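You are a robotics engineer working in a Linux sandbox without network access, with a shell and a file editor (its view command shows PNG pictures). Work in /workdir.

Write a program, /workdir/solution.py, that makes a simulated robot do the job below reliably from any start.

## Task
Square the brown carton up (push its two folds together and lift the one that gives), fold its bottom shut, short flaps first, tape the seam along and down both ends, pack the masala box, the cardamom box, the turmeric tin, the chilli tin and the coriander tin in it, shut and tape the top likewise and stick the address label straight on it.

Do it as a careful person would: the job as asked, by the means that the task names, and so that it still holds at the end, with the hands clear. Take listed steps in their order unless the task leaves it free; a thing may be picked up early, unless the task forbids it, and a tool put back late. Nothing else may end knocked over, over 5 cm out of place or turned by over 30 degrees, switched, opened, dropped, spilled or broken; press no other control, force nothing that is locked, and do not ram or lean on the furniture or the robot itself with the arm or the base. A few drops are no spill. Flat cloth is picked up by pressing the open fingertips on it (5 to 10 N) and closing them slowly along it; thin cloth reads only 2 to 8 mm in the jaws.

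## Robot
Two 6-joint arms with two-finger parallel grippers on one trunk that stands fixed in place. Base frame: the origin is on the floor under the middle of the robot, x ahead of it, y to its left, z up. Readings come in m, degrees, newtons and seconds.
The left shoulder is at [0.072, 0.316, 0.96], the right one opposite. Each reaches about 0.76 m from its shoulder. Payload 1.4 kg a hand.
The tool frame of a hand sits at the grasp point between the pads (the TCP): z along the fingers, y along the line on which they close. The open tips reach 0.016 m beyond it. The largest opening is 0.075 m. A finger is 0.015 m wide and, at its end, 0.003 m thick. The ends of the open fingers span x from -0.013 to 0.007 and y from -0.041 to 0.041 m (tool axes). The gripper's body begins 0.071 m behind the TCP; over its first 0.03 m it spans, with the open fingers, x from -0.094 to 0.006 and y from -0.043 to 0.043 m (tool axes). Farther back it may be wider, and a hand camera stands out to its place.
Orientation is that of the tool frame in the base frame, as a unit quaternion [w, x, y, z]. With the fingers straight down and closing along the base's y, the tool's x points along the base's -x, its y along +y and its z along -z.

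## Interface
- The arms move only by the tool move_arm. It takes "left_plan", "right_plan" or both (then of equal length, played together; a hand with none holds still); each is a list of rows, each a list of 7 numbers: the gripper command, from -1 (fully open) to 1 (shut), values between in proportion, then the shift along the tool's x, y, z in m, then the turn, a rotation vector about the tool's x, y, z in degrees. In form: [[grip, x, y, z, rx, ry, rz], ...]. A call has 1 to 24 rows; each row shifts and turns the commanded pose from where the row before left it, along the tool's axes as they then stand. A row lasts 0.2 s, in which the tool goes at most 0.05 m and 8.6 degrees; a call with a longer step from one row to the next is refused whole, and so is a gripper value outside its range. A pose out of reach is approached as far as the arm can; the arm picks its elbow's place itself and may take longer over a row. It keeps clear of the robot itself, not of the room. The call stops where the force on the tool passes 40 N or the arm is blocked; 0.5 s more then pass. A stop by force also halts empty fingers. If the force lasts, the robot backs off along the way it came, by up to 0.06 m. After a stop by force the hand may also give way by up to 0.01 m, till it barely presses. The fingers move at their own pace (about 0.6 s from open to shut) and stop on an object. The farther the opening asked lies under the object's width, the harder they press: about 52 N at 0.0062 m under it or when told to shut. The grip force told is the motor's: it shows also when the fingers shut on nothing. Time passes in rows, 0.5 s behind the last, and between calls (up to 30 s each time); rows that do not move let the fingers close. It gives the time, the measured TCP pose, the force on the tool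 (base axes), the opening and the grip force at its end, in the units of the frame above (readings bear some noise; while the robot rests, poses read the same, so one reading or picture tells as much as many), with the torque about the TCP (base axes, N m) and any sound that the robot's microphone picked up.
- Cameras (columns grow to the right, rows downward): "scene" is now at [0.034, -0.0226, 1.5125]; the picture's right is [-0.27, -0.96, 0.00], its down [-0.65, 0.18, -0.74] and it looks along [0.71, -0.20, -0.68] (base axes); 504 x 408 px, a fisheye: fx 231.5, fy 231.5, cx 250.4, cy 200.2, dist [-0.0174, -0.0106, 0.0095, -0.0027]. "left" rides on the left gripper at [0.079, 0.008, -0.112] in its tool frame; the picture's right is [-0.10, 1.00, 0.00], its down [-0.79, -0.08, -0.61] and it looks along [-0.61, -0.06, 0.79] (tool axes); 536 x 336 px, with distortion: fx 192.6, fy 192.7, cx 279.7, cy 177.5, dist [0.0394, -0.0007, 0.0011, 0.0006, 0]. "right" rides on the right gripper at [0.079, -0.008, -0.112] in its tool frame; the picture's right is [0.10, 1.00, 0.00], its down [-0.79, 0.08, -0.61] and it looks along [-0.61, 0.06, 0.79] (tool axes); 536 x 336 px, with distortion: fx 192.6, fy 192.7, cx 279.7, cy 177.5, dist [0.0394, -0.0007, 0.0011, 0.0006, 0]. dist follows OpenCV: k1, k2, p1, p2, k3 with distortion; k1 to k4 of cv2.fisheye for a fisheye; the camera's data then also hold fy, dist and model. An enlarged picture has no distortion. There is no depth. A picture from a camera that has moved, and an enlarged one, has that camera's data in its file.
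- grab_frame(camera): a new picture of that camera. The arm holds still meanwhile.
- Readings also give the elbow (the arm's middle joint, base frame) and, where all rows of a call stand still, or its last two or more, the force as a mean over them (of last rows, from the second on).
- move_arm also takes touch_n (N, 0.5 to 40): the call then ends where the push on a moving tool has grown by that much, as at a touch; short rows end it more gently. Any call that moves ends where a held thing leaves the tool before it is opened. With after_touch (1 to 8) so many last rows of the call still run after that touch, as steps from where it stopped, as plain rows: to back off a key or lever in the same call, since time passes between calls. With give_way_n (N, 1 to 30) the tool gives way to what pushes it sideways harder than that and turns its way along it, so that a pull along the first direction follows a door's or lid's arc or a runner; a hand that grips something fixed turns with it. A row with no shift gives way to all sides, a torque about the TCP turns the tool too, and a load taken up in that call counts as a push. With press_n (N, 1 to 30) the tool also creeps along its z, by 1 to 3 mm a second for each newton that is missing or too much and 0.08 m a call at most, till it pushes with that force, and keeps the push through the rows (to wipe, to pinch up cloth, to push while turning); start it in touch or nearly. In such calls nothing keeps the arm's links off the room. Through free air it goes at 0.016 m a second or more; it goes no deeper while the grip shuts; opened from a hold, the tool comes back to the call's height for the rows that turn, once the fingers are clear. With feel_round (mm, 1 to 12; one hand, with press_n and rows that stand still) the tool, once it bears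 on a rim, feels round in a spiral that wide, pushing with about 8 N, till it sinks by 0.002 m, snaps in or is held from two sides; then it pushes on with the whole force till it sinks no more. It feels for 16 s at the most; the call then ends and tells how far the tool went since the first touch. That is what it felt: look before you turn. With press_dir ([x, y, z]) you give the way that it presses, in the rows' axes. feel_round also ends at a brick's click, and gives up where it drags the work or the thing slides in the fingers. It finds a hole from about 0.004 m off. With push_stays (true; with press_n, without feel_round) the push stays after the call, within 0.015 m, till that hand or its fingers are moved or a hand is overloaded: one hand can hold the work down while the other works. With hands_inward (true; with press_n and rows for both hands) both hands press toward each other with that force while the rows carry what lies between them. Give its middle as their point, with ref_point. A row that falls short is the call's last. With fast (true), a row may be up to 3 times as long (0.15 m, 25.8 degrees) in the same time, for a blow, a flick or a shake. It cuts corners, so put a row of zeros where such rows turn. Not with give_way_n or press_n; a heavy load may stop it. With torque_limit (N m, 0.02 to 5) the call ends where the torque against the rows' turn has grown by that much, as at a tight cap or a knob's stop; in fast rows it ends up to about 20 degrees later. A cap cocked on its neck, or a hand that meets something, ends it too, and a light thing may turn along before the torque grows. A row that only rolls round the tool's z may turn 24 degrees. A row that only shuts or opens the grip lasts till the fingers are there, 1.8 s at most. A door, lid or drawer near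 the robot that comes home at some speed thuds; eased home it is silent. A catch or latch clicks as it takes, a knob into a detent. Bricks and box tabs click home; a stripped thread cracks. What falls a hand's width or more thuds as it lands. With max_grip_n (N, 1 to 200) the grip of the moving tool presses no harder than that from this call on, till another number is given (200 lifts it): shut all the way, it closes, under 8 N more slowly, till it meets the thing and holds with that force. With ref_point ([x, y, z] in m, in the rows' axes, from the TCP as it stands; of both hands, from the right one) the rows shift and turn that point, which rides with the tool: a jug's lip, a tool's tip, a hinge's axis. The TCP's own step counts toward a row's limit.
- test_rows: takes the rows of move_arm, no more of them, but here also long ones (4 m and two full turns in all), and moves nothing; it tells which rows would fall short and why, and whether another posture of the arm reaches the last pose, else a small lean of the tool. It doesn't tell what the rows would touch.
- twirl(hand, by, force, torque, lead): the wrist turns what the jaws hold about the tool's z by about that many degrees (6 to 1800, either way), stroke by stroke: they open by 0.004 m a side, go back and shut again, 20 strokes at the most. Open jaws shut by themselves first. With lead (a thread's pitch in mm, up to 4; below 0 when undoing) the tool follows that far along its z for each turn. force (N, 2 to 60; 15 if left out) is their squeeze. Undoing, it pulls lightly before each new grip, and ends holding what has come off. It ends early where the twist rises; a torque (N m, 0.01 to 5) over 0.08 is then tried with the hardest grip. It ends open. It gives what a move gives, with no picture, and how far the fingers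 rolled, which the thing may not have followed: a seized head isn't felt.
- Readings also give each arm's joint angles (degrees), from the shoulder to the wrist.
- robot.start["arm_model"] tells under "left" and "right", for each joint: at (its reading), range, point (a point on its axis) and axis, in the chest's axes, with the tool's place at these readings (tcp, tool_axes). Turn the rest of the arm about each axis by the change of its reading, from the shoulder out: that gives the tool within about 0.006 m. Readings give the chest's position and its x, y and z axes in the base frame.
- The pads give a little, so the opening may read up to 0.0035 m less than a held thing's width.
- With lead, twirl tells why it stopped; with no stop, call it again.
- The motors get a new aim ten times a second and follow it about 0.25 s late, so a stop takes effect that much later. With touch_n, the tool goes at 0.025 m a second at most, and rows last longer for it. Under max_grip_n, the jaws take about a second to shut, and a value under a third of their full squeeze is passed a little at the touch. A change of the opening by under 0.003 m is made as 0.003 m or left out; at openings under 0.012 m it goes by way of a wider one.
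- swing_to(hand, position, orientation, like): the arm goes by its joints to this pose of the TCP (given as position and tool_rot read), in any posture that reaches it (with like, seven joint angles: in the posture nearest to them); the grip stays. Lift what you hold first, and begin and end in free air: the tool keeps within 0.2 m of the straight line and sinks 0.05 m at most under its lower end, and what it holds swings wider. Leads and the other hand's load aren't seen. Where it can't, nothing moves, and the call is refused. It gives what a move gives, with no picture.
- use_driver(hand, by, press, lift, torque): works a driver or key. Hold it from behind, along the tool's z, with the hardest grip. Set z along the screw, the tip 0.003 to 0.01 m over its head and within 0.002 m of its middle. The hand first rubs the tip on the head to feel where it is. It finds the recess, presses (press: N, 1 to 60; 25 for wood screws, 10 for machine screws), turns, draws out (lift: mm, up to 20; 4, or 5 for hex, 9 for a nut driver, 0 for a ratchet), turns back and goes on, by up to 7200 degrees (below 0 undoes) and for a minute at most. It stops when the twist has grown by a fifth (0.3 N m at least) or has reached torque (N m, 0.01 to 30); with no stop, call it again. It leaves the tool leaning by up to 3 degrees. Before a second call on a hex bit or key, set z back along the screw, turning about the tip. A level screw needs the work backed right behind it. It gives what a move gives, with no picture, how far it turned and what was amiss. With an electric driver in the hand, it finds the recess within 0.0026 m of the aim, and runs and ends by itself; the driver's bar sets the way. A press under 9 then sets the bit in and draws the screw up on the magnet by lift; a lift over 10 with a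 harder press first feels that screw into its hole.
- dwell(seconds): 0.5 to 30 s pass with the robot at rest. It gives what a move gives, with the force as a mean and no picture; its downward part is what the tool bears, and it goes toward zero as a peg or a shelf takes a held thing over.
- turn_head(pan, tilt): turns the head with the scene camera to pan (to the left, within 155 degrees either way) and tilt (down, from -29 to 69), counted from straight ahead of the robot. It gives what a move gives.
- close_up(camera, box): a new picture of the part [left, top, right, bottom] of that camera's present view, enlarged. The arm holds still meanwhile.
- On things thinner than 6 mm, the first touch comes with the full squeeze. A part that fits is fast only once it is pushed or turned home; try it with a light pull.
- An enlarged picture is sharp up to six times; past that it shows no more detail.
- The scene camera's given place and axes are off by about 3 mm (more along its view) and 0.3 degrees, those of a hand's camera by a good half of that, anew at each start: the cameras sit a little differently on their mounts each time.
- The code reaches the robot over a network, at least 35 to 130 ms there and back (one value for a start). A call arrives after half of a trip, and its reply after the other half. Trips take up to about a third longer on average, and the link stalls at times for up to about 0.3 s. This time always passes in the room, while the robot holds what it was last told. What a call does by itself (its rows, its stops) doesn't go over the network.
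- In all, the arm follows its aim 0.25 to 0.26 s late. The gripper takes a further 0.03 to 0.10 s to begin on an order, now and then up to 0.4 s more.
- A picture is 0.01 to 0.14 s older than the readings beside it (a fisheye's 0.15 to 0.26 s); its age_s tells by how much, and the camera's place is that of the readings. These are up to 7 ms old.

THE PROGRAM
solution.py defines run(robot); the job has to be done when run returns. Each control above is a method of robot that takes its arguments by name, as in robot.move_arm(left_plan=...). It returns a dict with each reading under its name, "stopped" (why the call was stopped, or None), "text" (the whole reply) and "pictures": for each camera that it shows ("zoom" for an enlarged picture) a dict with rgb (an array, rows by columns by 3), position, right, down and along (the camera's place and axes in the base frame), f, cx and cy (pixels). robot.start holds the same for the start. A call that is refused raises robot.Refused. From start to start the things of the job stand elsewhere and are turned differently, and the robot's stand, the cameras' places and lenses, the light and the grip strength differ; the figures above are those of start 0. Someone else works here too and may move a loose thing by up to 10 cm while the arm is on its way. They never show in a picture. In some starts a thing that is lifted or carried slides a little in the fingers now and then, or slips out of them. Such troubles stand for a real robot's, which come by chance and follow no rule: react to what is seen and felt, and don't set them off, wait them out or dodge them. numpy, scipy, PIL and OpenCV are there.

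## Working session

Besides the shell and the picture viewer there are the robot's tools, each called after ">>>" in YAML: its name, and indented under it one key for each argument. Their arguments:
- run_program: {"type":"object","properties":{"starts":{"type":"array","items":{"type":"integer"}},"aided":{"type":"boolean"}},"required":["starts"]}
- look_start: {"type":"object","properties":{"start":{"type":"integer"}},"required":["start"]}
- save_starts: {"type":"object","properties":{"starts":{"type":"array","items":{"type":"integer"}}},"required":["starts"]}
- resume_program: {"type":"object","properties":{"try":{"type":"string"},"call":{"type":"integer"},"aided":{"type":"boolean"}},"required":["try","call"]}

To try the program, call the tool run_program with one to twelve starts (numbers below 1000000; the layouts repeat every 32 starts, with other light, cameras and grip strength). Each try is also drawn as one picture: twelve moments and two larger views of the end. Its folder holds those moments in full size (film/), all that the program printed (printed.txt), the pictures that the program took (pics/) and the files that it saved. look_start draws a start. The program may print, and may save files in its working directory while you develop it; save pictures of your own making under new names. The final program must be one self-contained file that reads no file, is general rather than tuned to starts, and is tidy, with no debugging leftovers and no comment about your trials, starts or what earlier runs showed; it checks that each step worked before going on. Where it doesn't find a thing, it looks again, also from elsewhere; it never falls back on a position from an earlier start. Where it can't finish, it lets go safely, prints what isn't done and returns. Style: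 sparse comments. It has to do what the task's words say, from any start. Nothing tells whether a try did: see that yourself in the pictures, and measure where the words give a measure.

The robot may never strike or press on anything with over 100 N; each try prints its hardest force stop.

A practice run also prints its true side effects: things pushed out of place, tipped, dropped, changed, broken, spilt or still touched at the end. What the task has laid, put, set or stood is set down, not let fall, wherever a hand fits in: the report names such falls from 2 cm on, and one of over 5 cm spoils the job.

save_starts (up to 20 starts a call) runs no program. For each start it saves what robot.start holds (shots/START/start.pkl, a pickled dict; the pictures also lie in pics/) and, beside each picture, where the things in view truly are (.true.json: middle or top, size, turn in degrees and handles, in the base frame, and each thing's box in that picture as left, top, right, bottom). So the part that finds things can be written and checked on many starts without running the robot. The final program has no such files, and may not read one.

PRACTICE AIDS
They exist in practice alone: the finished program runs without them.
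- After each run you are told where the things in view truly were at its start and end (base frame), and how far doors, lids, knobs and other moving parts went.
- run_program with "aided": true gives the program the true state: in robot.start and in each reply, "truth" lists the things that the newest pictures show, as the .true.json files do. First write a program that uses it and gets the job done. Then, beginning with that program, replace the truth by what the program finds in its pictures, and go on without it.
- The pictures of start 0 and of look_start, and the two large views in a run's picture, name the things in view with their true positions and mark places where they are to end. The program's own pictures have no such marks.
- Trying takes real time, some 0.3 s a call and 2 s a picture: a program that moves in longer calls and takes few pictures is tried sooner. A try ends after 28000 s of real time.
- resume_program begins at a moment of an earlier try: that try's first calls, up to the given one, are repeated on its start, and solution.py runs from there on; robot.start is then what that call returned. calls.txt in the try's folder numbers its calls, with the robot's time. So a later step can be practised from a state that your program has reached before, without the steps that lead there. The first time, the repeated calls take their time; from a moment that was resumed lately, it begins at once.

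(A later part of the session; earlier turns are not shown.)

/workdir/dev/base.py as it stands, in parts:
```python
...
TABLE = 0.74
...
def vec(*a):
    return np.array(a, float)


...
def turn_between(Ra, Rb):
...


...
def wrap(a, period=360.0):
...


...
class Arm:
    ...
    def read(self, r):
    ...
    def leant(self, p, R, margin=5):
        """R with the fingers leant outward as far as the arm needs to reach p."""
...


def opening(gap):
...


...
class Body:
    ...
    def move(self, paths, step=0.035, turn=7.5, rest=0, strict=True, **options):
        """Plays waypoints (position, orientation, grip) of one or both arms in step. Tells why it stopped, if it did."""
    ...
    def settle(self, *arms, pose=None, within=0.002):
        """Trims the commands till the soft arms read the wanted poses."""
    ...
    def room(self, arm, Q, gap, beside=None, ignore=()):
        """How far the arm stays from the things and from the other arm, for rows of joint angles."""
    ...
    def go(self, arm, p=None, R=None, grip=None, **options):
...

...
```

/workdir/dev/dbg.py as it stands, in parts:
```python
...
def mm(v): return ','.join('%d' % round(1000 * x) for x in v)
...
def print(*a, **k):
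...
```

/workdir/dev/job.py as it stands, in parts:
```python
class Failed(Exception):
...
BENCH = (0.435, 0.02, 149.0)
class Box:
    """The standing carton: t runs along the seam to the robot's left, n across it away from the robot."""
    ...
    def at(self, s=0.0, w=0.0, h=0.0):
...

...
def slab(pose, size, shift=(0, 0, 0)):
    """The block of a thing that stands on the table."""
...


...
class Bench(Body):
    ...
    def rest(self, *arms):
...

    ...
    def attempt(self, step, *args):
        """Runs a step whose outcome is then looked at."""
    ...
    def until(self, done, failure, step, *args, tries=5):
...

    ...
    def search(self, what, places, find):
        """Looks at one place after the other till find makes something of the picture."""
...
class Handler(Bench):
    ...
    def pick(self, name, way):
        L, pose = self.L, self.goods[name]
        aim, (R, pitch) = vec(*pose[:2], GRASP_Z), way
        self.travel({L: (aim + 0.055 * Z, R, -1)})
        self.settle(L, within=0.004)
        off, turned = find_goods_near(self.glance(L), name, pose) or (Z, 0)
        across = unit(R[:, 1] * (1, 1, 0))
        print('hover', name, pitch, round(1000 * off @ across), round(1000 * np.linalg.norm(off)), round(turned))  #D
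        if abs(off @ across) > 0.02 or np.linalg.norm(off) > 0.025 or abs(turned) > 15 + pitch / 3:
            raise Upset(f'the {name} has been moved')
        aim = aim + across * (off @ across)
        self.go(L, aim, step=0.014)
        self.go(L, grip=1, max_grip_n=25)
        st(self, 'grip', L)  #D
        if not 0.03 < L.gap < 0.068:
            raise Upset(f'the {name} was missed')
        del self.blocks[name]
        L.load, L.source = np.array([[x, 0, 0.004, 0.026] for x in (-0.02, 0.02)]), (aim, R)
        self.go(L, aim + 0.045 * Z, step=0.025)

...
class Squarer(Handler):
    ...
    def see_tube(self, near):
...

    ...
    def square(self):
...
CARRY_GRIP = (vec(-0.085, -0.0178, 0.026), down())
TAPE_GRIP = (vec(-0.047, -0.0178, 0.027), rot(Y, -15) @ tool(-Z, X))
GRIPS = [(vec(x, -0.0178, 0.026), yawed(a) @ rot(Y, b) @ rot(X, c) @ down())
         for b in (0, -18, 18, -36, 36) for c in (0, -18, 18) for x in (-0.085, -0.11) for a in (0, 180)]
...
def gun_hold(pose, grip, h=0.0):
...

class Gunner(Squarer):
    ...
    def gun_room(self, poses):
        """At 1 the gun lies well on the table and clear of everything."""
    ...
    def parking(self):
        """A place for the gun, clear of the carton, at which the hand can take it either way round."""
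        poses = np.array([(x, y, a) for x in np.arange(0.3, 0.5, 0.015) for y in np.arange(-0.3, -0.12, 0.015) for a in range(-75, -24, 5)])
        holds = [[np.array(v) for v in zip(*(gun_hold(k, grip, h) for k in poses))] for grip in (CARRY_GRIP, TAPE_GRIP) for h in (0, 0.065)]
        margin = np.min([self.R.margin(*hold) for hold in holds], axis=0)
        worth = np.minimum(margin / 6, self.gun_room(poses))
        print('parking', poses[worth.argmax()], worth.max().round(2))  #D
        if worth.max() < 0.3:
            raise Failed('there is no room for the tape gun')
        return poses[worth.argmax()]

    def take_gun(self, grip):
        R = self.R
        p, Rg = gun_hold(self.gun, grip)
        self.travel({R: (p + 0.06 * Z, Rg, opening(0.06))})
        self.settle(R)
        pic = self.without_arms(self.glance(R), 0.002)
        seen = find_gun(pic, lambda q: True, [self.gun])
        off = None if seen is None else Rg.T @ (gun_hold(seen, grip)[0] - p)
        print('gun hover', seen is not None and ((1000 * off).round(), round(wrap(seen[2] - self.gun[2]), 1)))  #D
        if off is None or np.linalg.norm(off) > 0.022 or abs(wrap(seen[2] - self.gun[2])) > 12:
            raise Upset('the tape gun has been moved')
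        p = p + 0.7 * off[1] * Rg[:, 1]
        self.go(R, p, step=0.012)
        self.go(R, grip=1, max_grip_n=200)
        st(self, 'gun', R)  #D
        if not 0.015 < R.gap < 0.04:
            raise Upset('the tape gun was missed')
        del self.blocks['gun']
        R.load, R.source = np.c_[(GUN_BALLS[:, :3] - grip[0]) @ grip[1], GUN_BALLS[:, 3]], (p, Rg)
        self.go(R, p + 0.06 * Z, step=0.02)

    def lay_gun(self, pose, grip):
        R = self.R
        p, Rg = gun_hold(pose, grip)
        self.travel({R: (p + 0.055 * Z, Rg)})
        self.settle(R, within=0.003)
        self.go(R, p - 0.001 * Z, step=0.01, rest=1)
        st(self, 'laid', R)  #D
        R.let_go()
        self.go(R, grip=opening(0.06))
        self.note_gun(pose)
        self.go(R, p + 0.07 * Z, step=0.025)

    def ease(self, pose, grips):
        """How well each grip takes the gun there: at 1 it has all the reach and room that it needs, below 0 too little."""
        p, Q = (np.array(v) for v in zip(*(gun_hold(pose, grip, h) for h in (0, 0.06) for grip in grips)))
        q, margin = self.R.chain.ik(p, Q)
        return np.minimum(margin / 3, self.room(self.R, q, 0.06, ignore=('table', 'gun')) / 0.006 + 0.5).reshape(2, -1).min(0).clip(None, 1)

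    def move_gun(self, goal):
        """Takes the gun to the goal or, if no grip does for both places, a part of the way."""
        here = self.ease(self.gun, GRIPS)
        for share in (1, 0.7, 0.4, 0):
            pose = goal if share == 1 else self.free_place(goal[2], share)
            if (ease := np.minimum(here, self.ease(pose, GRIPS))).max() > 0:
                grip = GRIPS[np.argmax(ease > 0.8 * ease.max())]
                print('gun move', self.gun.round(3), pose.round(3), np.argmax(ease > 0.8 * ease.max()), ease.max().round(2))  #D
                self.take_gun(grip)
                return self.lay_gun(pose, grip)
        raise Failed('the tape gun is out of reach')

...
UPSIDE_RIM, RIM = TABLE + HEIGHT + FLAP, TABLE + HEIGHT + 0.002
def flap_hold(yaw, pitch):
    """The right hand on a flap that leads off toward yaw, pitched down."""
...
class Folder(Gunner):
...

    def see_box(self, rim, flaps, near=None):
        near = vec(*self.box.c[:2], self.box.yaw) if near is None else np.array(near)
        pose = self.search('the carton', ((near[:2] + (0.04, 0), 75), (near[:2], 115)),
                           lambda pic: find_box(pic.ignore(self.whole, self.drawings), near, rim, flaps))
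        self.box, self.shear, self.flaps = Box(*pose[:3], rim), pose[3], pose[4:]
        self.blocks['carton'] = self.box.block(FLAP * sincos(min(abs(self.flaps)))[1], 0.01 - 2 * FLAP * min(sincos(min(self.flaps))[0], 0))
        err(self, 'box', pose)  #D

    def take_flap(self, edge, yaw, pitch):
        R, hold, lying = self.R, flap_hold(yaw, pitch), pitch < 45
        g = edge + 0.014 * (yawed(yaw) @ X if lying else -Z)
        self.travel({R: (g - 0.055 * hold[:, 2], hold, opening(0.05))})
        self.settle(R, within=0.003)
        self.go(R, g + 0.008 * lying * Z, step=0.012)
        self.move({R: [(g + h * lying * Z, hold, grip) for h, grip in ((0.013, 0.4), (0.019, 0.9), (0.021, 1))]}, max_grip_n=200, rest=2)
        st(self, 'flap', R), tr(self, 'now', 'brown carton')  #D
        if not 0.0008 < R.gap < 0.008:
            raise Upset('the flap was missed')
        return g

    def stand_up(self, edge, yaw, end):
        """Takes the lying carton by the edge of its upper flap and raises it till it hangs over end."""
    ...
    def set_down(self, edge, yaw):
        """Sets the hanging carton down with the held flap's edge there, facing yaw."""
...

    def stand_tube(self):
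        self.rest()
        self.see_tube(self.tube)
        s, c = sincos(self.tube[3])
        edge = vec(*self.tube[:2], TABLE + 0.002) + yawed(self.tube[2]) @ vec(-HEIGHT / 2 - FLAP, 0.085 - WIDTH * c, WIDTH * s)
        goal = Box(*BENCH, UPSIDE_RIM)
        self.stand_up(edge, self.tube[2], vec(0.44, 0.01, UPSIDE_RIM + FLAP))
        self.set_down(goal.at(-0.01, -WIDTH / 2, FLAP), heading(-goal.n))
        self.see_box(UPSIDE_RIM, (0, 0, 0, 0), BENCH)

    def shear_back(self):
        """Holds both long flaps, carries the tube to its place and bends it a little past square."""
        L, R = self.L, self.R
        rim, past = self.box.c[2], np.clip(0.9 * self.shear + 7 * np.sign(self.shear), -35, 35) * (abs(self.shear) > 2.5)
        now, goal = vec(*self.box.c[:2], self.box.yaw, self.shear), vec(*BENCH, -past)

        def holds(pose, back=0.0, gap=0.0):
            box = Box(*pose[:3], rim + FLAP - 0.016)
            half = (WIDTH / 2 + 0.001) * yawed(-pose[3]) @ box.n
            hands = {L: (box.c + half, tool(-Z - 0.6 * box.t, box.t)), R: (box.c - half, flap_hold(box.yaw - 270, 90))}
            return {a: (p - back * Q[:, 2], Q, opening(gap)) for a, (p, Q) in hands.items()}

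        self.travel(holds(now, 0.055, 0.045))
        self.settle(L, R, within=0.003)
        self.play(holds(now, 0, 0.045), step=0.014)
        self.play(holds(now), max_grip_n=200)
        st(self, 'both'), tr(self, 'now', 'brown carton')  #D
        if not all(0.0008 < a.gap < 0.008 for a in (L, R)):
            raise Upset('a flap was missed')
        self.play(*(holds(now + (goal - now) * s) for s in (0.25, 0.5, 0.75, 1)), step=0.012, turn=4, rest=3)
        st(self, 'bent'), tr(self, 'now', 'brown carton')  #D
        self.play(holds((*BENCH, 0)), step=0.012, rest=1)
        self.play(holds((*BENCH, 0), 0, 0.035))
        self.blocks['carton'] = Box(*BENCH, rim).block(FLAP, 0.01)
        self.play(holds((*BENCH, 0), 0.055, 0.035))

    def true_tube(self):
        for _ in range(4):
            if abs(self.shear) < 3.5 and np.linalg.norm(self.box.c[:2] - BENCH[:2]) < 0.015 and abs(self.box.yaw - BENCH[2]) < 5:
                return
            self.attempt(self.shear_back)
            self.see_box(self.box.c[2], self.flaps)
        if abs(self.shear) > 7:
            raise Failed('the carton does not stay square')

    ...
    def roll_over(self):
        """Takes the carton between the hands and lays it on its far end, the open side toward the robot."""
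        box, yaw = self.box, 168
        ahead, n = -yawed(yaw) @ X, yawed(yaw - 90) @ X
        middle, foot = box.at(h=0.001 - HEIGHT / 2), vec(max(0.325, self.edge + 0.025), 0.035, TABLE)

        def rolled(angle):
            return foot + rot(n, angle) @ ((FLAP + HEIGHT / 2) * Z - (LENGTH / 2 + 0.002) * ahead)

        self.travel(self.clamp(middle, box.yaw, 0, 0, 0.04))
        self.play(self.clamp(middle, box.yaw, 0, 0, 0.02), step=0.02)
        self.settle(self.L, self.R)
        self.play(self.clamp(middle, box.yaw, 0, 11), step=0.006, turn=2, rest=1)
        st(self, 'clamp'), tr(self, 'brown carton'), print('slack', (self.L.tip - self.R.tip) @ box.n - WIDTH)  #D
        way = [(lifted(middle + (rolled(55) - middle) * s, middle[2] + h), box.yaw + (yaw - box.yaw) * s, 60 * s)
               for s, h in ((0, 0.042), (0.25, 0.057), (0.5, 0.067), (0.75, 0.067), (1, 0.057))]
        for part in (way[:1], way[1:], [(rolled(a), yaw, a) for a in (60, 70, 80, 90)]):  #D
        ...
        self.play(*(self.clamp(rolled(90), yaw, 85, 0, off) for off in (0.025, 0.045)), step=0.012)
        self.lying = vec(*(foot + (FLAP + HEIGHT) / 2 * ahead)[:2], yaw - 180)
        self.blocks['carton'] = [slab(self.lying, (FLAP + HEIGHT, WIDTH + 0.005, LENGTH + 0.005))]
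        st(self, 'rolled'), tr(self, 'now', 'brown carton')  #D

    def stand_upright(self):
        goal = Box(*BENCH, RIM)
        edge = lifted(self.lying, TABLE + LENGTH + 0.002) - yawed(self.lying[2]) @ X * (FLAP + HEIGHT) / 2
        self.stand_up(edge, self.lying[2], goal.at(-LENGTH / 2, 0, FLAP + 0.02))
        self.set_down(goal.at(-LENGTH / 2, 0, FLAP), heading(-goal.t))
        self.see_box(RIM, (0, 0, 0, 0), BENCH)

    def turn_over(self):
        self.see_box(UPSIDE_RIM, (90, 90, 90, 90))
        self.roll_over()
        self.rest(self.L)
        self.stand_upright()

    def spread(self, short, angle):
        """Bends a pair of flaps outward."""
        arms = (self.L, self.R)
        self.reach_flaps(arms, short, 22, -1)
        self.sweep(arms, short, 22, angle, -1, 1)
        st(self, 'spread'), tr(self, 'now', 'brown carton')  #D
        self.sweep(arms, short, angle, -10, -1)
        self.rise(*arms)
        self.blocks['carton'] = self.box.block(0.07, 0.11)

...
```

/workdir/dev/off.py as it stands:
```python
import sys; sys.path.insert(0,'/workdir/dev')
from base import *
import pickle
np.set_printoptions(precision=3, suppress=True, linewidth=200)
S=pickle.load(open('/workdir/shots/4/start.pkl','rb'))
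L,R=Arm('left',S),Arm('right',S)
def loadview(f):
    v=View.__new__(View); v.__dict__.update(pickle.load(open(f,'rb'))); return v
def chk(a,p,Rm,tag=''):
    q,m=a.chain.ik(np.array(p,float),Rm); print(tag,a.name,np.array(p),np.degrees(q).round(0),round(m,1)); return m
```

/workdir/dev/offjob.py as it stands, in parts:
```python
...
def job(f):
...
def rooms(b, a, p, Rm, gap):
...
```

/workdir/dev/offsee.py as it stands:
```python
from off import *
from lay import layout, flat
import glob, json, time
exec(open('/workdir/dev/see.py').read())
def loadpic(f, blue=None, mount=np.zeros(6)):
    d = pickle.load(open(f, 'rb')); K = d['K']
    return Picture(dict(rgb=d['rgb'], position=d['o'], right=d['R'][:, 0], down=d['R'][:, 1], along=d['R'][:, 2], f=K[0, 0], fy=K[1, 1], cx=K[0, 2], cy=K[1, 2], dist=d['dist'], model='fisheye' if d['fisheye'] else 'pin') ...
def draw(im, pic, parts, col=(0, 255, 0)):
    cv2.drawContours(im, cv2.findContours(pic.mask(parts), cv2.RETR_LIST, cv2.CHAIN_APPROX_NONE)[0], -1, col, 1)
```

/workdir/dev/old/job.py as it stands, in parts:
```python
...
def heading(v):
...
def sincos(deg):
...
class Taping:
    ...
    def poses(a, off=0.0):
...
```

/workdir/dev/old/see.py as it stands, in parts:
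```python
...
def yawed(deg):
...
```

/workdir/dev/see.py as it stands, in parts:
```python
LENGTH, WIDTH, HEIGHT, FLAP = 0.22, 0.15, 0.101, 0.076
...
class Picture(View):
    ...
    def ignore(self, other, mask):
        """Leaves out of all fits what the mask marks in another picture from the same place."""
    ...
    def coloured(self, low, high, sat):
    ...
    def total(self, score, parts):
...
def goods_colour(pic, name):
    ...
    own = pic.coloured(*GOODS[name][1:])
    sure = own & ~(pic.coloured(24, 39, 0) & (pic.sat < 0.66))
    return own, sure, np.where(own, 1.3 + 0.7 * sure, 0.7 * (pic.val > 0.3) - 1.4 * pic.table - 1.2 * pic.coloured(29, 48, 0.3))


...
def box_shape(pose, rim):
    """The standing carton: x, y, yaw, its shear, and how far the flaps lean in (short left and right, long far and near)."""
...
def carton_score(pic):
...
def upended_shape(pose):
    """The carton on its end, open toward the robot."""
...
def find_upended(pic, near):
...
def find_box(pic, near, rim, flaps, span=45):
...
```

View /tmp/m.png

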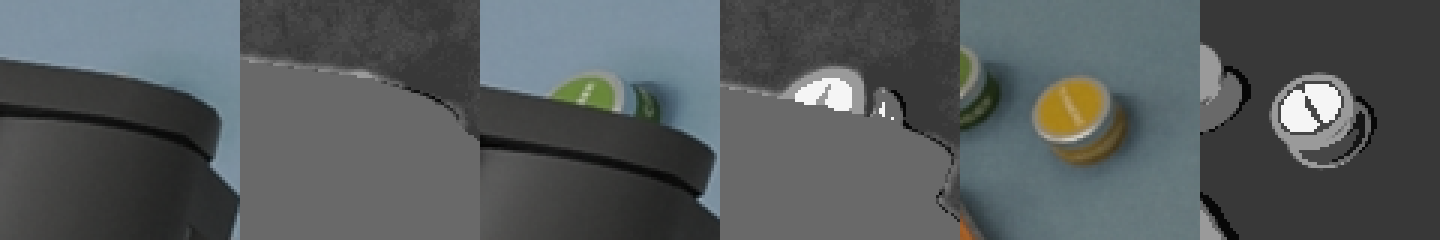

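```bash
cd /workdir/dev; python3 - <<'E'
s=open('see.py').read()
s=s.replace("- 1.2 * pic.coloured(29, 48, 0.3))","- 1.2 * pic.coloured(29, 48, 0.3) * (pic.sat < 0.62))")
open('see.py','w').write(s)
s=open('job.py').read()
s=s.replace('''        pose = self.search('the carton', ((near[:2] + (0.04, 0), 75), (near[:2], 115)),
                           lambda pic: find_box(pic.ignore(self.whole, self.drawings), near, rim, flaps))
        self.box,''','''        self.note_box(self.search('the carton', ((near[:2] + (0.04, 0), 75), (near[:2], 115)),
                                  lambda pic: find_box(pic.ignore(self.whole, self.drawings), near, rim, flaps)), rim)

    def note_box(self, pose, rim):
        self.box,''')
s=s.replace('''    def take_flap(self''','''    def stands(self, rim, find_lying, lying_shape, near):
        """Tells whether the carton stands with its flaps up; if not, self.lying is where it lies."""
        def find(pic):
            score = carton_score(pic.ignore(self.whole, self.drawings)) * pic.free
            standing, self.lying = find_box(pic, vec(*BENCH), rim, (0, 0, 0, 0), 90), find_lying(pic, near)
            worth = [-np.inf if standing is None else pic.total(score, box_shape(standing, rim)),
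                     -np.inf if self.lying is None else pic.total(score, lying_shape(self.lying))]
            print('stands', np.round(worth), standing if worth[0] > worth[1] else self.lying)  #D
            if worth[0] > worth[1]:
                self.note_box(standing, rim)
            return None if max(worth) < 0 else worth[0] > worth[1]

        return self.search('the carton', (((0.45, 0.04), 90), ((0.45, 0.04), 125)), find)

    def take_flap(self''')
a=s.index("    def stand_tube(self):"); b=s.index("    def shear_back(self):")
s=s[:a]+'''    def raise_tube(self):
        s, c = sincos(self.tube[3])
        edge = vec(*self.tube[:2], TABLE + 0.002) + yawed(self.tube[2]) @ vec(-HEIGHT / 2 - FLAP, 0.085 - WIDTH * c, WIDTH * s)
        goal = Box(*BENCH, UPSIDE_RIM)
        self.stand_up(edge, self.tube[2], vec(0.44, 0.01, UPSIDE_RIM + FLAP))
        self.set_down(goal.at(-0.01, -WIDTH / 2, FLAP), heading(-goal.n))

    def stand_tube(self):
        self.see_tube(self.tube)
        for _ in range(4):
            if self.tube[3] < 65:
                self.square()
            self.attempt(self.raise_tube)
            if self.stands(UPSIDE_RIM, find_tube, tube_shape, self.tube):
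                return
            self.see_tube(self.lying)
        raise Failed('the carton could not be stood up')

    def fetch_box(self):
        """Carries the standing carton back to its place by one of its flaps."""
        def flaps(box, shear):
            across = yawed(-shear) @ box.n
            return [(box.at(h=FLAP) + s * half, heading(s * out)) for s in (1, -1)
                    for half, out in ((across * WIDTH / 2, box.n), (box.t * LENGTH / 2, np.cross(Z, across)))]

        def margin(edge, yaw):
            return min(self.R.margin(edge + h * Z, flap_hold(yaw, 88)) for h in (-0.016, 0.04))

        now, goal = flaps(self.box, self.shear), flaps(Box(*BENCH, self.box.c[2]), self.shear)
        ways = [(a, b) for i, a in enumerate(now) for b in goal[i % 2::2]]
        start, end = max(ways, key=lambda w: min(margin(*w[0]), margin(*w[1]), 5) - abs(wrap(w[0][1] - w[1][1])) / 100)
        print('fetch', start, end, margin(*start), margin(*end))  #D
        if min(margin(*start), margin(*end)) < -2:
            raise Failed('the carton is out of reach')
        grip = self.take_flap(*start, 88)
        self.move({self.R: [(grip + 0.026 * Z,), ((grip + end[0]) / 2 + 0.019 * Z, flap_hold(start[1] + wrap(end[1] - start[1]) / 2, 88))]}, step=0.016, turn=6)
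        self.set_down(*end)

'''+s[b:]
s=s.replace('''        for _ in range(4):
            if abs(self.shear) < 3.5 and np.linalg.norm(self.box.c[:2] - BENCH[:2]) < 0.015 and abs(self.box.yaw - BENCH[2]) < 5:
                return
            self.attempt(self.shear_back)
            self.see_box(self.box.c[2], self.flaps)
''','''        for _ in range(6):
            off, turned = np.linalg.norm(self.box.c[:2] - BENCH[:2]), abs(self.box.yaw - BENCH[2])
            if abs(self.shear) < 3.5 and off < 0.015 and turned < 5:
                return
            self.attempt(self.shear_back if off < 0.07 and turned < 28 else self.fetch_box)
            self.see_box(self.box.c[2], self.flaps, BENCH, 90)
''')
s=s.replace("def see_box(self, rim, flaps, near=None):","def see_box(self, rim, flaps, near=None, span=45):").replace("near, rim, flaps)), rim)","near, rim, flaps, span)), rim)")
s=s.replace('''        self.set_down(goal.at(-LENGTH / 2, 0, FLAP), heading(-goal.t))
        self.see_box(RIM, (0, 0, 0, 0), BENCH)

    def turn_over(self):
        self.see_box(UPSIDE_RIM, (90, 90, 90, 90))
        self.roll_over()
        self.rest(self.L)
        self.stand_upright()
''','''        self.set_down(goal.at(-LENGTH / 2, 0, FLAP), heading(-goal.t))

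    def upended(self):
        """Looks whether the carton lies on its end or still stands bottom up."""
        near = vec(self.edge + 0.14, 0.02, -12)
        self.see_box(UPSIDE_RIM, (90, 90, 90, 90))
        pic = self.picture
        score, self.lying = carton_score(pic) * pic.free, find_upended(pic, near)
        print('upended', self.lying, self.lying is not None and pic.total(score, upended_shape(self.lying)), pic.total(score, box_shape((*self.box.c[:2], self.box.yaw, 0, *self.flaps), UPSIDE_RIM)))  #D
        return self.lying is not None and pic.total(score, upended_shape(self.lying)) > pic.total(score, box_shape((*self.box.c[:2], self.box.yaw, 0, *self.flaps), UPSIDE_RIM))

    def upright(self):
        return self.stands(RIM, find_upended, upended_shape, self.lying)

    def turn_over(self):
        self.until(self.upended, 'the carton could not be tipped over', self.roll_over, tries=3)
        self.until(self.upright, 'the carton could not be stood upright', self.stand_upright, tries=4)
''')
s=s.replace('''        self.lying = vec(*(foot + (FLAP + HEIGHT) / 2 * ahead)[:2], yaw - 180)
        self.blocks['carton'] = [slab(self.lying, (FLAP + HEIGHT, WIDTH + 0.005, LENGTH + 0.005))]
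''','''        self.note_upended(vec(*(foot + (FLAP + HEIGHT) / 2 * ahead)[:2], yaw - 180))
        print('lying', self.lying)  #D
''')
s=s.replace('''    def stand_upright(self):
        goal = Box(*BENCH, RIM)
''','''    def note_upended(self, pose):
        self.lying, self.blocks['carton'] = pose, [slab(pose, (FLAP + HEIGHT, WIDTH + 0.005, LENGTH + 0.005))]

    def stand_upright(self):
        self.note_upended(self.lying)
        goal = Box(*BENCH, RIM)
''')
s=s.replace("ignore=('table', 'gun')) / 0.006 + 0.5)","ignore=('table', 'gun')) / 0.01 + 1)")
s=s.replace("self.room(self.R, q, 0.06, ignore","self.room(self.R, q, 0.056, ignore").replace("opening(0.06))})\n        self.settle(R)\n        pic","opening(0.056))})\n        self.settle(R)\n        pic").replace("self.go(R, grip=opening(0.06))\n        self.note_gun","self.go(R, grip=opening(0.056))\n        self.note_gun")
s=s.replace('''                grip = GRIPS[np.argmax(ease > 0.8 * ease.max())]
                print('gun move', self.gun.round(3), pose.round(3), np.argmax(ease > 0.8 * ease.max()), ease.max().round(2))  #D''','''                grip = GRIPS[np.argmax(ease > 0.4 * ease.max())]
                print('gun move', self.gun.round(3), pose.round(3), np.argmax(ease > 0.4 * ease.max()), ease[0].round(2), ease.max().round(2))  #D''')
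s=s.replace("np.linalg.norm(off) > 0.025 or abs(turned) > 15","np.linalg.norm(off) > 0.03 or abs(turned) > 15")
open('job.py','w').write(s)
E
cat > t39.py <<'E'
from offjob import *
b = job(glob.glob('/workdir/runs/087_start65/mark_*_square.pkl')[0]); b.park = b.parking()
for pose in (b.gun, b.park):
    print(pose, b.ease(pose, GRIPS)[:8].round(2)); p, Q = gun_hold(pose, CARRY_GRIP); print(rooms(b, b.R, p, Q, 0.056), rooms(b, b.R, p + 0.06 * Z, Q, 0.056))
from t28 import load
b.blocks.pop('carton')
for yaw in range(60, 240, 20):
    b.box, b.shear = Box(0.47, 0.04, yaw, UPSIDE_RIM), 10
    b.take_flap = lambda *a: 1 / 0
    try: b.fetch_box()
    except (ZeroDivisionError, Failed): pass
E
python3 t39.py
```

```text
parking [  0.3   -0.18 -25.  ] 2.7
[ 0.438 -0.229  2.425] [  1.   -17.88   1.   -17.57   1.   -19.52   1.   -19.39]
(44, {'table': (0.011, -110), 'gun': (-0.003, -72)}) (42, {})
[  0.3   -0.18 -25.  ] [-0.8  -1.2  -0.8  -2.5  -0.57 -1.74 -1.42 -3.66]
(30, {'table': (0.011, -109), 'trunk': (-0.018, -22)}) (35, {})
fetch (array([ 0.527, -0.008,  0.993]), np.float64(-30.00000000000001)) (array([ 0.386, -0.037,  0.993]), np.float64(-121.0)) -6.875493541569878 -1.7607908206060958
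fetch (array([ 0.451, -0.068,  0.993]), np.float64(-110.0)) (array([ 0.529, -0.037,  0.993]), np.float64(-41.00000000000001)) 12.312746170767278 -1.0012457859397699
fetch (array([ 0.489, -0.068,  0.993]), np.float64(-90.0)) (array([ 0.529, -0.037,  0.993]), np.float64(-41.00000000000001)) 13.028640489209021 -1.0012457859397699
fetch (array([ 0.525, -0.055,  0.993]), np.float64(-70.00000000000003)) (array([ 0.529, -0.037,  0.993]), np.float64(-41.00000000000001)) 6.6390213807792255 -1.0012457859397699
fetch (array([ 0.554, -0.031,  0.993]), np.float64(-50.000000000000014)) (array([ 0.529, -0.037,  0.993]), np.float64(-41.00000000000001)) -6.875493541569878 -1.0012457859397699
fetch (array([ 0.432, -0.025,  0.993]), np.float64(-110.00000000000001)) (array([ 0.386, -0.037,  0.993]), np.float64(-121.0)) 4.043807222373969 -1.7607908206060958
fetch (array([ 0.457, -0.034,  0.993]), np.float64(-90.00000000000001)) (array([ 0.386, -0.037,  0.993]), np.float64(-121.0)) 13.685844245795746 -1.7607908206060958
fetch (array([ 0.483, -0.034,  0.993]), np.float64(-70.00000000000001)) (array([ 0.386, -0.037,  0.993]), np.float64(-121.0)) 13.707447814110415 -1.7607908206060958
fetch (array([ 0.507, -0.025,  0.993]), np.float64(-50.00000000000001)) (array([ 0.386, -0.037,  0.993]), np.float64(-121.0)) 7.620276365780814 -1.7607908206060958
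```

```bash
cd /workdir/dev; python3 - <<'E'
s=open('job.py').read()
s=s.replace('''        def margin(edge, yaw):
            return min(self.R.margin(edge + h * Z, flap_hold(yaw, 88)) for h in (-0.016, 0.04))
''','''        def lean(edge, yaw):
            Q = self.R.leant(edge, flap_hold(yaw, 88), 1)
            return np.linalg.norm(turn_between(Q, flap_hold(yaw, 88))) + 90 * (self.R.margin(edge, Q) < 0)
''')
s=s.replace('''        start, end = max(ways, key=lambda w: min(margin(*w[0]), margin(*w[1]), 5) - abs(wrap(w[0][1] - w[1][1])) / 100)
        print('fetch', start, end, margin(*start), margin(*end))  #D
        if min(margin(*start), margin(*end)) < -2:
''','''        start, end = min(ways, key=lambda w: lean(*w[0]) + lean(*w[1]) + abs(wrap(w[0][1] - w[1][1])) / 30)
        print('fetch', mm(start[0]), round(start[1]), round(end[1]), round(lean(*start)), round(lean(*end)))  #D
        if lean(*start) + lean(*end) > 35:
''')
a=s.index("        worth = np.minimum(margin / 6"); b=s.index("    def take_gun")
s=s[:a]+'''        worth = np.minimum(margin / 6, self.gun_room(poses)).clip(None, 1.5) - np.linalg.norm(poses[:, :2] - (0.37, -0.24), axis=1)
        for k in np.argsort(-worth)[:60]:
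            if worth[k] > 0.2 and self.ease(poses[k], (CARRY_GRIP, TAPE_GRIP)).min() > 0.9:
                print('parking', poses[k], worth[k].round(2))  #D
                return poses[k]
        raise Failed('there is no room for the tape gun')

'''+s[b:]
open('job.py','w').write(s)
E
python3 t39.py; cat > t44.py <<'E'
from offjob import *
for f in sorted(glob.glob('/workdir/runs/0[678]*/mark_*_square.pkl')):
    b = job(f); print(f[14:25], b.gun.round(2), end=' ')
    try: p = b.parking(); print('   ', np.minimum(b.ease(b.gun, GRIPS), b.ease(p, GRIPS))[:4].round(2))
    except Failed as e: print(e)
E
python3 t44.py | paste - - | cut -c1-150; grep -n "def " offsee.py; ls /workdir/shots | wc -l
```

```text
parking [  0.375  -0.21  -35.   ] 1.47
[ 0.438 -0.229  2.425] [  1.   -17.88   1.   -17.57   1.   -19.52   1.   -19.39]
(44, {'table': (0.011, -110), 'gun': (-0.003, -72)}) (42, {})
[  0.375  -0.21  -35.   ] [1. 1. 1. 1. 1. 1. 1. 1.]
(45, {'table': (0.011, -109), 'gun': (0.004, -85)}) (48, {})
064_start28 [ 0.44 -0.28  2.43] parking [  0.375  -0.21  -35.   ] 1.47	    [  1.   -19.67   1.   -19.56]
065_start32 [ 0.54 -0.28  2.  ] parking [  0.375  -0.225 -40.   ] 1.48	    [  1.   -19.92   1.   -19.86]
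066_start32 [ 0.54 -0.28  2.25] parking [  0.375  -0.225 -40.   ] 1.48	    [  1.   -19.87   1.   -19.81]
066_start41 [ 0.39 -0.28  2.43] parking [  0.375  -0.24  -40.   ] 1.5	    [  1.   -19.66   1.   -19.52]
067_start41 [ 0.39 -0.28  2.35] parking [  0.375  -0.24  -50.   ] 1.5	    [  1.   -19.72   1.   -19.59]
068_start41 [ 0.39 -0.28  2.43] parking [  0.375  -0.24  -45.   ] 1.5	    [  1.   -19.66   1.   -19.52]
068_start53 [ 0.39 -0.18  2.8 ] parking [  0.375  -0.21  -35.   ] 1.47	    [  1.   -12.97   1.   -12.03]
070_start41 [ 0.39 -0.28  2.43] parking [  0.375  -0.24  -50.   ] 1.5	    [  1.   -19.66   1.   -19.52]
070_start56 [ 0.39 -0.33  2.42] parking [  0.375  -0.24  -65.   ] 1.5	    [  1.   -14.89   1.   -14.11]
087_start65 [ 0.44 -0.23  2.43] parking [  0.375  -0.21  -35.   ] 1.47	    [  1.   -17.88   1.   -17.57]
087_start66 [ 0.49 -0.18  2.5 ] parking [  0.345  -0.165 -25.   ] 1.42	    [  1.   -15.53   0.04 -15.09]
5:def loadpic(f, blue=None, mount=np.zeros(6)):
8:def draw(im, pic, parts, col=(0, 255, 0)):
32Traceback (most recent call last):
  File "/workdir/dev/t39.py", line 10, in <module>
    try: b.fetch_box()
         ~~~~~~~~~~~^^
  File "<string>", line 637, in fetch_box
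NameError: name 'mm' is not defined
```

```bash
cd /workdir/dev; python3 - <<'E'
s=open('job.py').read()
s=s.replace('''    def stands(self, rim, find_lying, lying_shape, near):
        """Tells whether the carton stands with its flaps up; if not, self.lying is where it lies."""''','''    def stands(self, rim, flaps, find_lying, lying_shape, near):
        """Tells whether the carton stands; if not, self.lying is where it lies."""''')
s=s.replace("find_box(pic, vec(*BENCH), rim, (0, 0, 0, 0), 90), find_lying","find_box(pic, vec(*BENCH), rim, (flaps,) * 4, 90), find_lying")
s=s.replace("self.stands(UPSIDE_RIM, find_tube,","self.stands(UPSIDE_RIM, 0, find_tube,")
a=s.index("    def upended(self):"); b=s.index("    def turn_over(self):")
s=s[:a]+'''    def upended(self):
        return not self.stands(UPSIDE_RIM, 90, find_upended, upended_shape, vec(self.edge + 0.14, 0.02, -12))

    def upright(self):
        return self.stands(RIM, 0, find_upended, upended_shape, self.lying)

'''+s[b:]
open('job.py','w').write(s)
E
./upto lay_label
```

```text
(no output)
```

>>> run_program:
  starts: [64,65,66,67]
  aided: true

```text
start 64: the program ran to its end; ended at 545 s after 245 calls; force stops 1, the hardest at 52 N; side effects: tape gun on the floor; picture: runs/088_start64/film.png
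truly, at the start (base frame, m): masala box middle [0.46, 0.426, 0.758], turned 59.0 degrees; brown carton inside top [0.485, 0.128, 0.818], turned -104.0 degrees; cardamom box middle [0.586, 0.473, 0.758], turned -104.0 degrees; turmeric tin middle [0.677, 0.32, 0.76], turned 44.0 degrees; chilli tin middle [0.341, 0.356, 0.76], turned -115.0 degrees; coriander tin middle [0.684, 0.105, 0.76], turned -145.0 degrees; address label middle [0.406, -0.443, 0.815], turned -112.0 degrees; brown carton right bottom flap middle [0.401, -0.041, 0.744], turned to -0.0 degrees (shut 90.0, open 0.0); brown carton back bottom flap middle [0.406, -0.006, 0.751], turned to 0.0 degrees (shut 90.0, open 0.0); brown carton back wall middle [0.492, -0.028, 0.751], turned to 178.0 degrees (shut 90.0, open 0.0); brown carton front bottom flap middle [0.442, 0.139, 0.742], turned to 0.0 degrees (shut 90.0, open 0.0); brown carton left bottom flap middle [0.455, 0.172, 0.748], turned to 0.0 degrees (shut 90.0, open 0.0); brown carton back top flap middle [0.579, -0.049, 0.751], turned to 0.0 degrees (shut 90.0, open 0.0); brown carton left wall middle [0.537, 0.152, 0.748], turned to 2.0 degrees (shut 90.0, open 0.0); red tape gun middle [0.539, -0.281, 0.769], turned 2.0 degrees; brown carton front top flap middle [0.615, 0.096, 0.742], turned to 0.0 degrees (shut 90.0, open 0.0)
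truly, at the end (base frame, m): brown carton middle [0.495, 0.073, 0.866], turned 142.0 degrees; masala box middle [0.511, 0.487, 0.758], turned 58.0 degrees; cardamom box middle [0.586, 0.473, 0.758], turned -104.0 degrees; turmeric tin middle [0.677, 0.32, 0.76], turned 44.0 degrees; chilli tin middle [0.341, 0.356, 0.76], turned -115.0 degrees; coriander tin middle [0.373, 0.47, 0.76], turned -97.0 degrees; address label middle [0.406, -0.443, 0.815], turned -112.0 degrees
truly, parts that move: brown carton right bottom flap turns from 90 (shut) to 0 (open) degrees: -0 at the start, -4 to 172 on the way, 96 at the end; brown carton back bottom flap turns from 90 (shut) to 0 (open) degrees: 0 at the start, -9.3 to 90.5 on the way, 53.4 at the end; brown carton back wall turns from 90 (shut) to 0 (open) degrees: 178 at the start, 45 to 178 on the way, 92.6 at the end; brown carton front bottom flap turns from 90 (shut) to 0 (open) degrees: 0 at the start, -7.7 to 90.5 on the way, 47.3 at the end; brown carton left bottom flap turns from 90 (shut) to 0 (open) degrees: 0 at the start, 0 to 172 on the way, 96.9 at the end; brown carton back top flap turns from 90 (shut) to 0 (open) degrees: 0 at the start, -0.5 to 3.3 on the way, 1.1 at the end; brown carton left wall turns from 90 (shut) to 0 (open) degrees: 2 at the start, 2 to 104.6 on the way, 87.4 at the end; brown carton front top flap turns from 90 (shut) to 0 (open) degrees: 0 at the start, -2.8 to 12.2 on the way, 0.2 at the end
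FAILED tape_seam the tape gun or the label is not to be seen

start 65: the program ran to its end; ended at 952 s after 421 calls; force stops 1, the hardest at 44 N; side effects: none; picture: runs/088_start65/film.png
truly, at the start (base frame, m): brown carton middle [0.354, 0.114, 0.742], turned -67.0 degrees; masala box middle [0.6, 0.451, 0.758], turned 135.0 degrees; brown carton inside top [0.312, 0.096, 0.818], turned -67.0 degrees; cardamom box middle [0.317, 0.455, 0.758], turned -159.0 degrees; turmeric tin middle [0.444, 0.369, 0.76], turned 114.0 degrees; chilli tin middle [0.361, 0.55, 0.76], turned -108.0 degrees; coriander tin middle [0.413, 0.284, 0.76], turned -9.0 degrees; address label middle [0.345, -0.41, 0.815], turned -82.0 degrees; brown carton back bottom flap middle [0.33, -0.059, 0.751], turned to 0.0 degrees (shut 90.0, open 0.0); brown carton front bottom flap middle [0.272, 0.079, 0.742], turned to 0.0 degrees (shut 90.0, open 0.0); brown carton left bottom flap middle [0.262, 0.113, 0.748], turned to 0.0 degrees (shut 90.0, open 0.0); brown carton back wall middle [0.412, -0.024, 0.751], turned to 178.0 degrees (shut 90.0, open 0.0); brown carton left wall middle [0.34, 0.146, 0.748], turned to 2.0 degrees (shut 90.0, open 0.0); brown carton back top flap middle [0.494, 0.01, 0.751], turned to 0.0 degrees (shut 90.0, open 0.0); brown carton front top flap middle [0.435, 0.148, 0.742], turned to 0.0 degrees (shut 90.0, open 0.0); brown carton left top flap middle [0.418, 0.179, 0.748], turned to 0.0 degrees (shut 90.0, open 0.0)
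truly, at the end (base frame, m): brown carton middle [0.564, -0.08, 0.85], turned 126.0 degrees; masala box middle [0.6, 0.451, 0.758], turned 135.0 degrees; cardamom box middle [0.29, 0.398, 0.758], turned -161.0 degrees; turmeric tin middle [0.443, 0.46, 0.76], turned 127.0 degrees; chilli tin middle [0.361, 0.55, 0.76], turned -108.0 degrees; coriander tin middle [0.282, 0.6, 0.76], turned 48.0 degrees; address label middle [0.344, -0.411, 0.815], turned -82.0 degrees; label feeder middle [0.37, -0.408, 0.777], turned -82.0 degrees
truly, parts that move: brown carton back bottom flap turns from 90 (shut) to 0 (open) degrees: 0 at the start, -13.7 to 15 on the way, 1.1 at the end; brown carton front bottom flap turns from 90 (shut) to 0 (open) degrees: 0 at the start, -39.9 to 5.8 on the way, -16.7 at the end; brown carton left bottom flap turns from 90 (shut) to 0 (open) degrees: 0 at the start, -4.1 to 101.8 on the way, 48.2 at the end; brown carton back wall turns from 90 (shut) to 0 (open) degrees: 178 at the start, 45 to 178 on the way, 107.5 at the end; brown carton left wall turns from 90 (shut) to 0 (open) degrees: 2 at the start, 2 to 104.3 on the way, 72.5 at the end; brown carton back top flap turns from 90 (shut) to 0 (open) degrees: 0 at the start, -47 to 0.1 on the way, -21.9 at the end; brown carton front top flap turns from 90 (shut) to 0 (open) degrees: 0 at the start, 0 to 8.1 on the way, 1.5 at the end; brown carton left top flap turns from 90 (shut) to 0 (open) degrees: 0 at the start, -1.4 to 2.7 on the way, 1 at the end
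FAILED tape_seam the seam is not taped

start 66: the program ran to its end; ended at 777 s after 327 calls; force stops 0; side effects: none; picture: runs/088_start66/film.png
truly, at the start (base frame, m): masala box middle [0.378, 0.426, 0.758], turned -6.0 degrees; brown carton inside top [0.456, 0.168, 0.818], turned -120.0 degrees; cardamom box middle [0.659, 0.379, 0.758], turned -106.0 degrees; turmeric tin middle [0.619, 0.585, 0.76], turned 94.0 degrees; chilli tin middle [0.512, 0.554, 0.76], turned -97.0 degrees; coriander tin middle [0.548, 0.383, 0.76], turned 50.0 degrees; address label middle [0.397, -0.371, 0.815], turned -89.0 degrees; label feeder middle [0.423, -0.37, 0.777], turned -89.0 degrees; red tape gun middle [0.488, -0.181, 0.769], turned 2.0 degrees; brown carton right top flap middle [0.477, -0.057, 0.744], turned to -0.0 degrees (shut 90.0, open 0.0); brown carton right wall middle [0.403, -0.016, 0.744], turned to 2.0 degrees (shut 90.0, open 0.0); brown carton back top flap middle [0.498, -0.029, 0.751], turned to 0.0 degrees (shut 90.0, open 0.0); brown carton right bottom flap middle [0.33, 0.027, 0.744], turned to -0.0 degrees (shut 90.0, open 0.0); brown carton back wall middle [0.421, 0.015, 0.751], turned to 178.0 degrees (shut 90.0, open 0.0)
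truly, at the end (base frame, m): brown carton middle [0.46, 0.084, 0.866], turned 178.0 degrees; masala box middle [0.369, 0.521, 0.758], turned 36.0 degrees; brown carton inside top [0.458, 0.007, 0.911], turned 178.0 degrees; cardamom box middle [0.659, 0.379, 0.758], turned -106.0 degrees; turmeric tin middle [0.619, 0.585, 0.76], turned 94.0 degrees; chilli tin middle [0.512, 0.554, 0.76], turned -97.0 degrees; coriander tin middle [0.441, 0.596, 0.76], turned 132.0 degrees; address label middle [0.397, -0.371, 0.815], turned -89.0 degrees
truly, parts that move: brown carton right top flap turns from 90 (shut) to 0 (open) degrees: -0 at the start, -1 to -0 on the way, -1 at the end; brown carton right wall turns from 90 (shut) to 0 (open) degrees: 2 at the start, 2 to 135 on the way, 87.4 at the end; brown carton back top flap turns from 90 (shut) to 0 (open) degrees: 0 at the start, -3 to 18.8 on the way, 6.4 at the end; brown carton right bottom flap turns from 90 (shut) to 0 (open) degrees: -0 at the start, -1 to 172 on the way, 92.5 at the end; brown carton back wall turns from 90 (shut) to 0 (open) degrees: 178 at the start, 45 to 178 on the way, 92.6 at the end; brown carton left bottom flap turns from 90 (shut) to 0 (open) degrees: 0 at the start, 0 to 172 on the way, 95.7 at the end; brown carton front bottom flap turns from 90 (shut) to 0 (open) degrees: 0 at the start, -3.7 to 90.5 on the way, 89.3 at the end; brown carton left wall turns from 90 (shut) to 0 (open) degrees: 2 at the start, 2 to 103.7 on the way, 87.4 at the end
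FAILED turn_over the carton could not be tipped over

start 67: the program ran to its end; ended at 555 s after 257 calls; force stops 0; side effects: none; picture: runs/088_start67/film.png
truly, at the start (base frame, m): brown carton middle [0.424, 0.126, 0.742], turned -91.0 degrees; masala box middle [0.315, 0.299, 0.758], turned -98.0 degrees; brown carton inside top [0.379, 0.127, 0.818], turned -91.0 degrees; cardamom box middle [0.584, 0.362, 0.758], turned 14.0 degrees; turmeric tin middle [0.396, 0.35, 0.76], turned -86.0 degrees; chilli tin middle [0.507, 0.467, 0.76], turned 75.0 degrees; coriander tin middle [0.622, 0.484, 0.76], turned -100.0 degrees; address label middle [0.494, -0.416, 0.815], turned -95.0 degrees; brown carton back bottom flap middle [0.332, -0.022, 0.751], turned to 0.0 degrees (shut 90.0, open 0.0); brown carton back wall middle [0.421, -0.024, 0.751], turned to 178.0 degrees (shut 90.0, open 0.0); brown carton front bottom flap middle [0.335, 0.128, 0.742], turned to 0.0 degrees (shut 90.0, open 0.0); brown carton left bottom flap middle [0.34, 0.163, 0.748], turned to 0.0 degrees (shut 90.0, open 0.0); brown carton left wall middle [0.425, 0.161, 0.748], turned to 2.0 degrees (shut 90.0, open 0.0); brown carton back top flap middle [0.51, -0.026, 0.751], turned to 0.0 degrees (shut 90.0, open 0.0); brown carton front top flap middle [0.513, 0.124, 0.742], turned to 0.0 degrees (shut 90.0, open 0.0); brown carton left top flap middle [0.509, 0.159, 0.748], turned to 0.0 degrees (shut 90.0, open 0.0)
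truly, at the end (base frame, m): brown carton middle [0.468, 0.101, 0.866], turned 149.0 degrees; masala box middle [0.328, 0.554, 0.758], turned -134.0 degrees; brown carton inside top [0.428, 0.035, 0.911], turned 149.0 degrees; cardamom box middle [0.584, 0.362, 0.758], turned 14.0 degrees; turmeric tin middle [0.397, 0.464, 0.76], turned -69.0 degrees; chilli tin middle [0.507, 0.467, 0.76], turned 75.0 degrees; coriander tin middle [0.622, 0.484, 0.76], turned -100.0 degrees; address label middle [0.494, -0.416, 0.815], turned -95.0 degrees
truly, parts that move: brown carton back bottom flap turns from 90 (shut) to 0 (open) degrees: 0 at the start, -16.9 to 90.5 on the way, 78.7 at the end; brown carton back wall turns from 90 (shut) to 0 (open) degrees: 178 at the start, 45 to 178 on the way, 92.6 at the end; brown carton front bottom flap turns from 90 (shut) to 0 (open) degrees: 0 at the start, -3.9 to 90.5 on the way, 78.8 at the end; brown carton left bottom flap turns from 90 (shut) to 0 (open) degrees: 0 at the start, 0 to 172 on the way, 97.4 at the end; brown carton left wall turns from 90 (shut) to 0 (open) degrees: 2 at the start, 2 to 101.7 on the way, 87.4 at the end; brown carton back top flap turns from 90 (shut) to 0 (open) degrees: 0 at the start, -1.9 to 1.6 on the way, -0.6 at the end; brown carton front top flap turns from 90 (shut) to 0 (open) degrees: 0 at the start, 0 to 1.6 on the way, 0.4 at the end; brown carton left top flap turns from 90 (shut) to 0 (open) degrees: 0 at the start, 0 to 1 on the way, 1 at the end
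FAILED tape_seam the tape gun or the label is not to be seen
```

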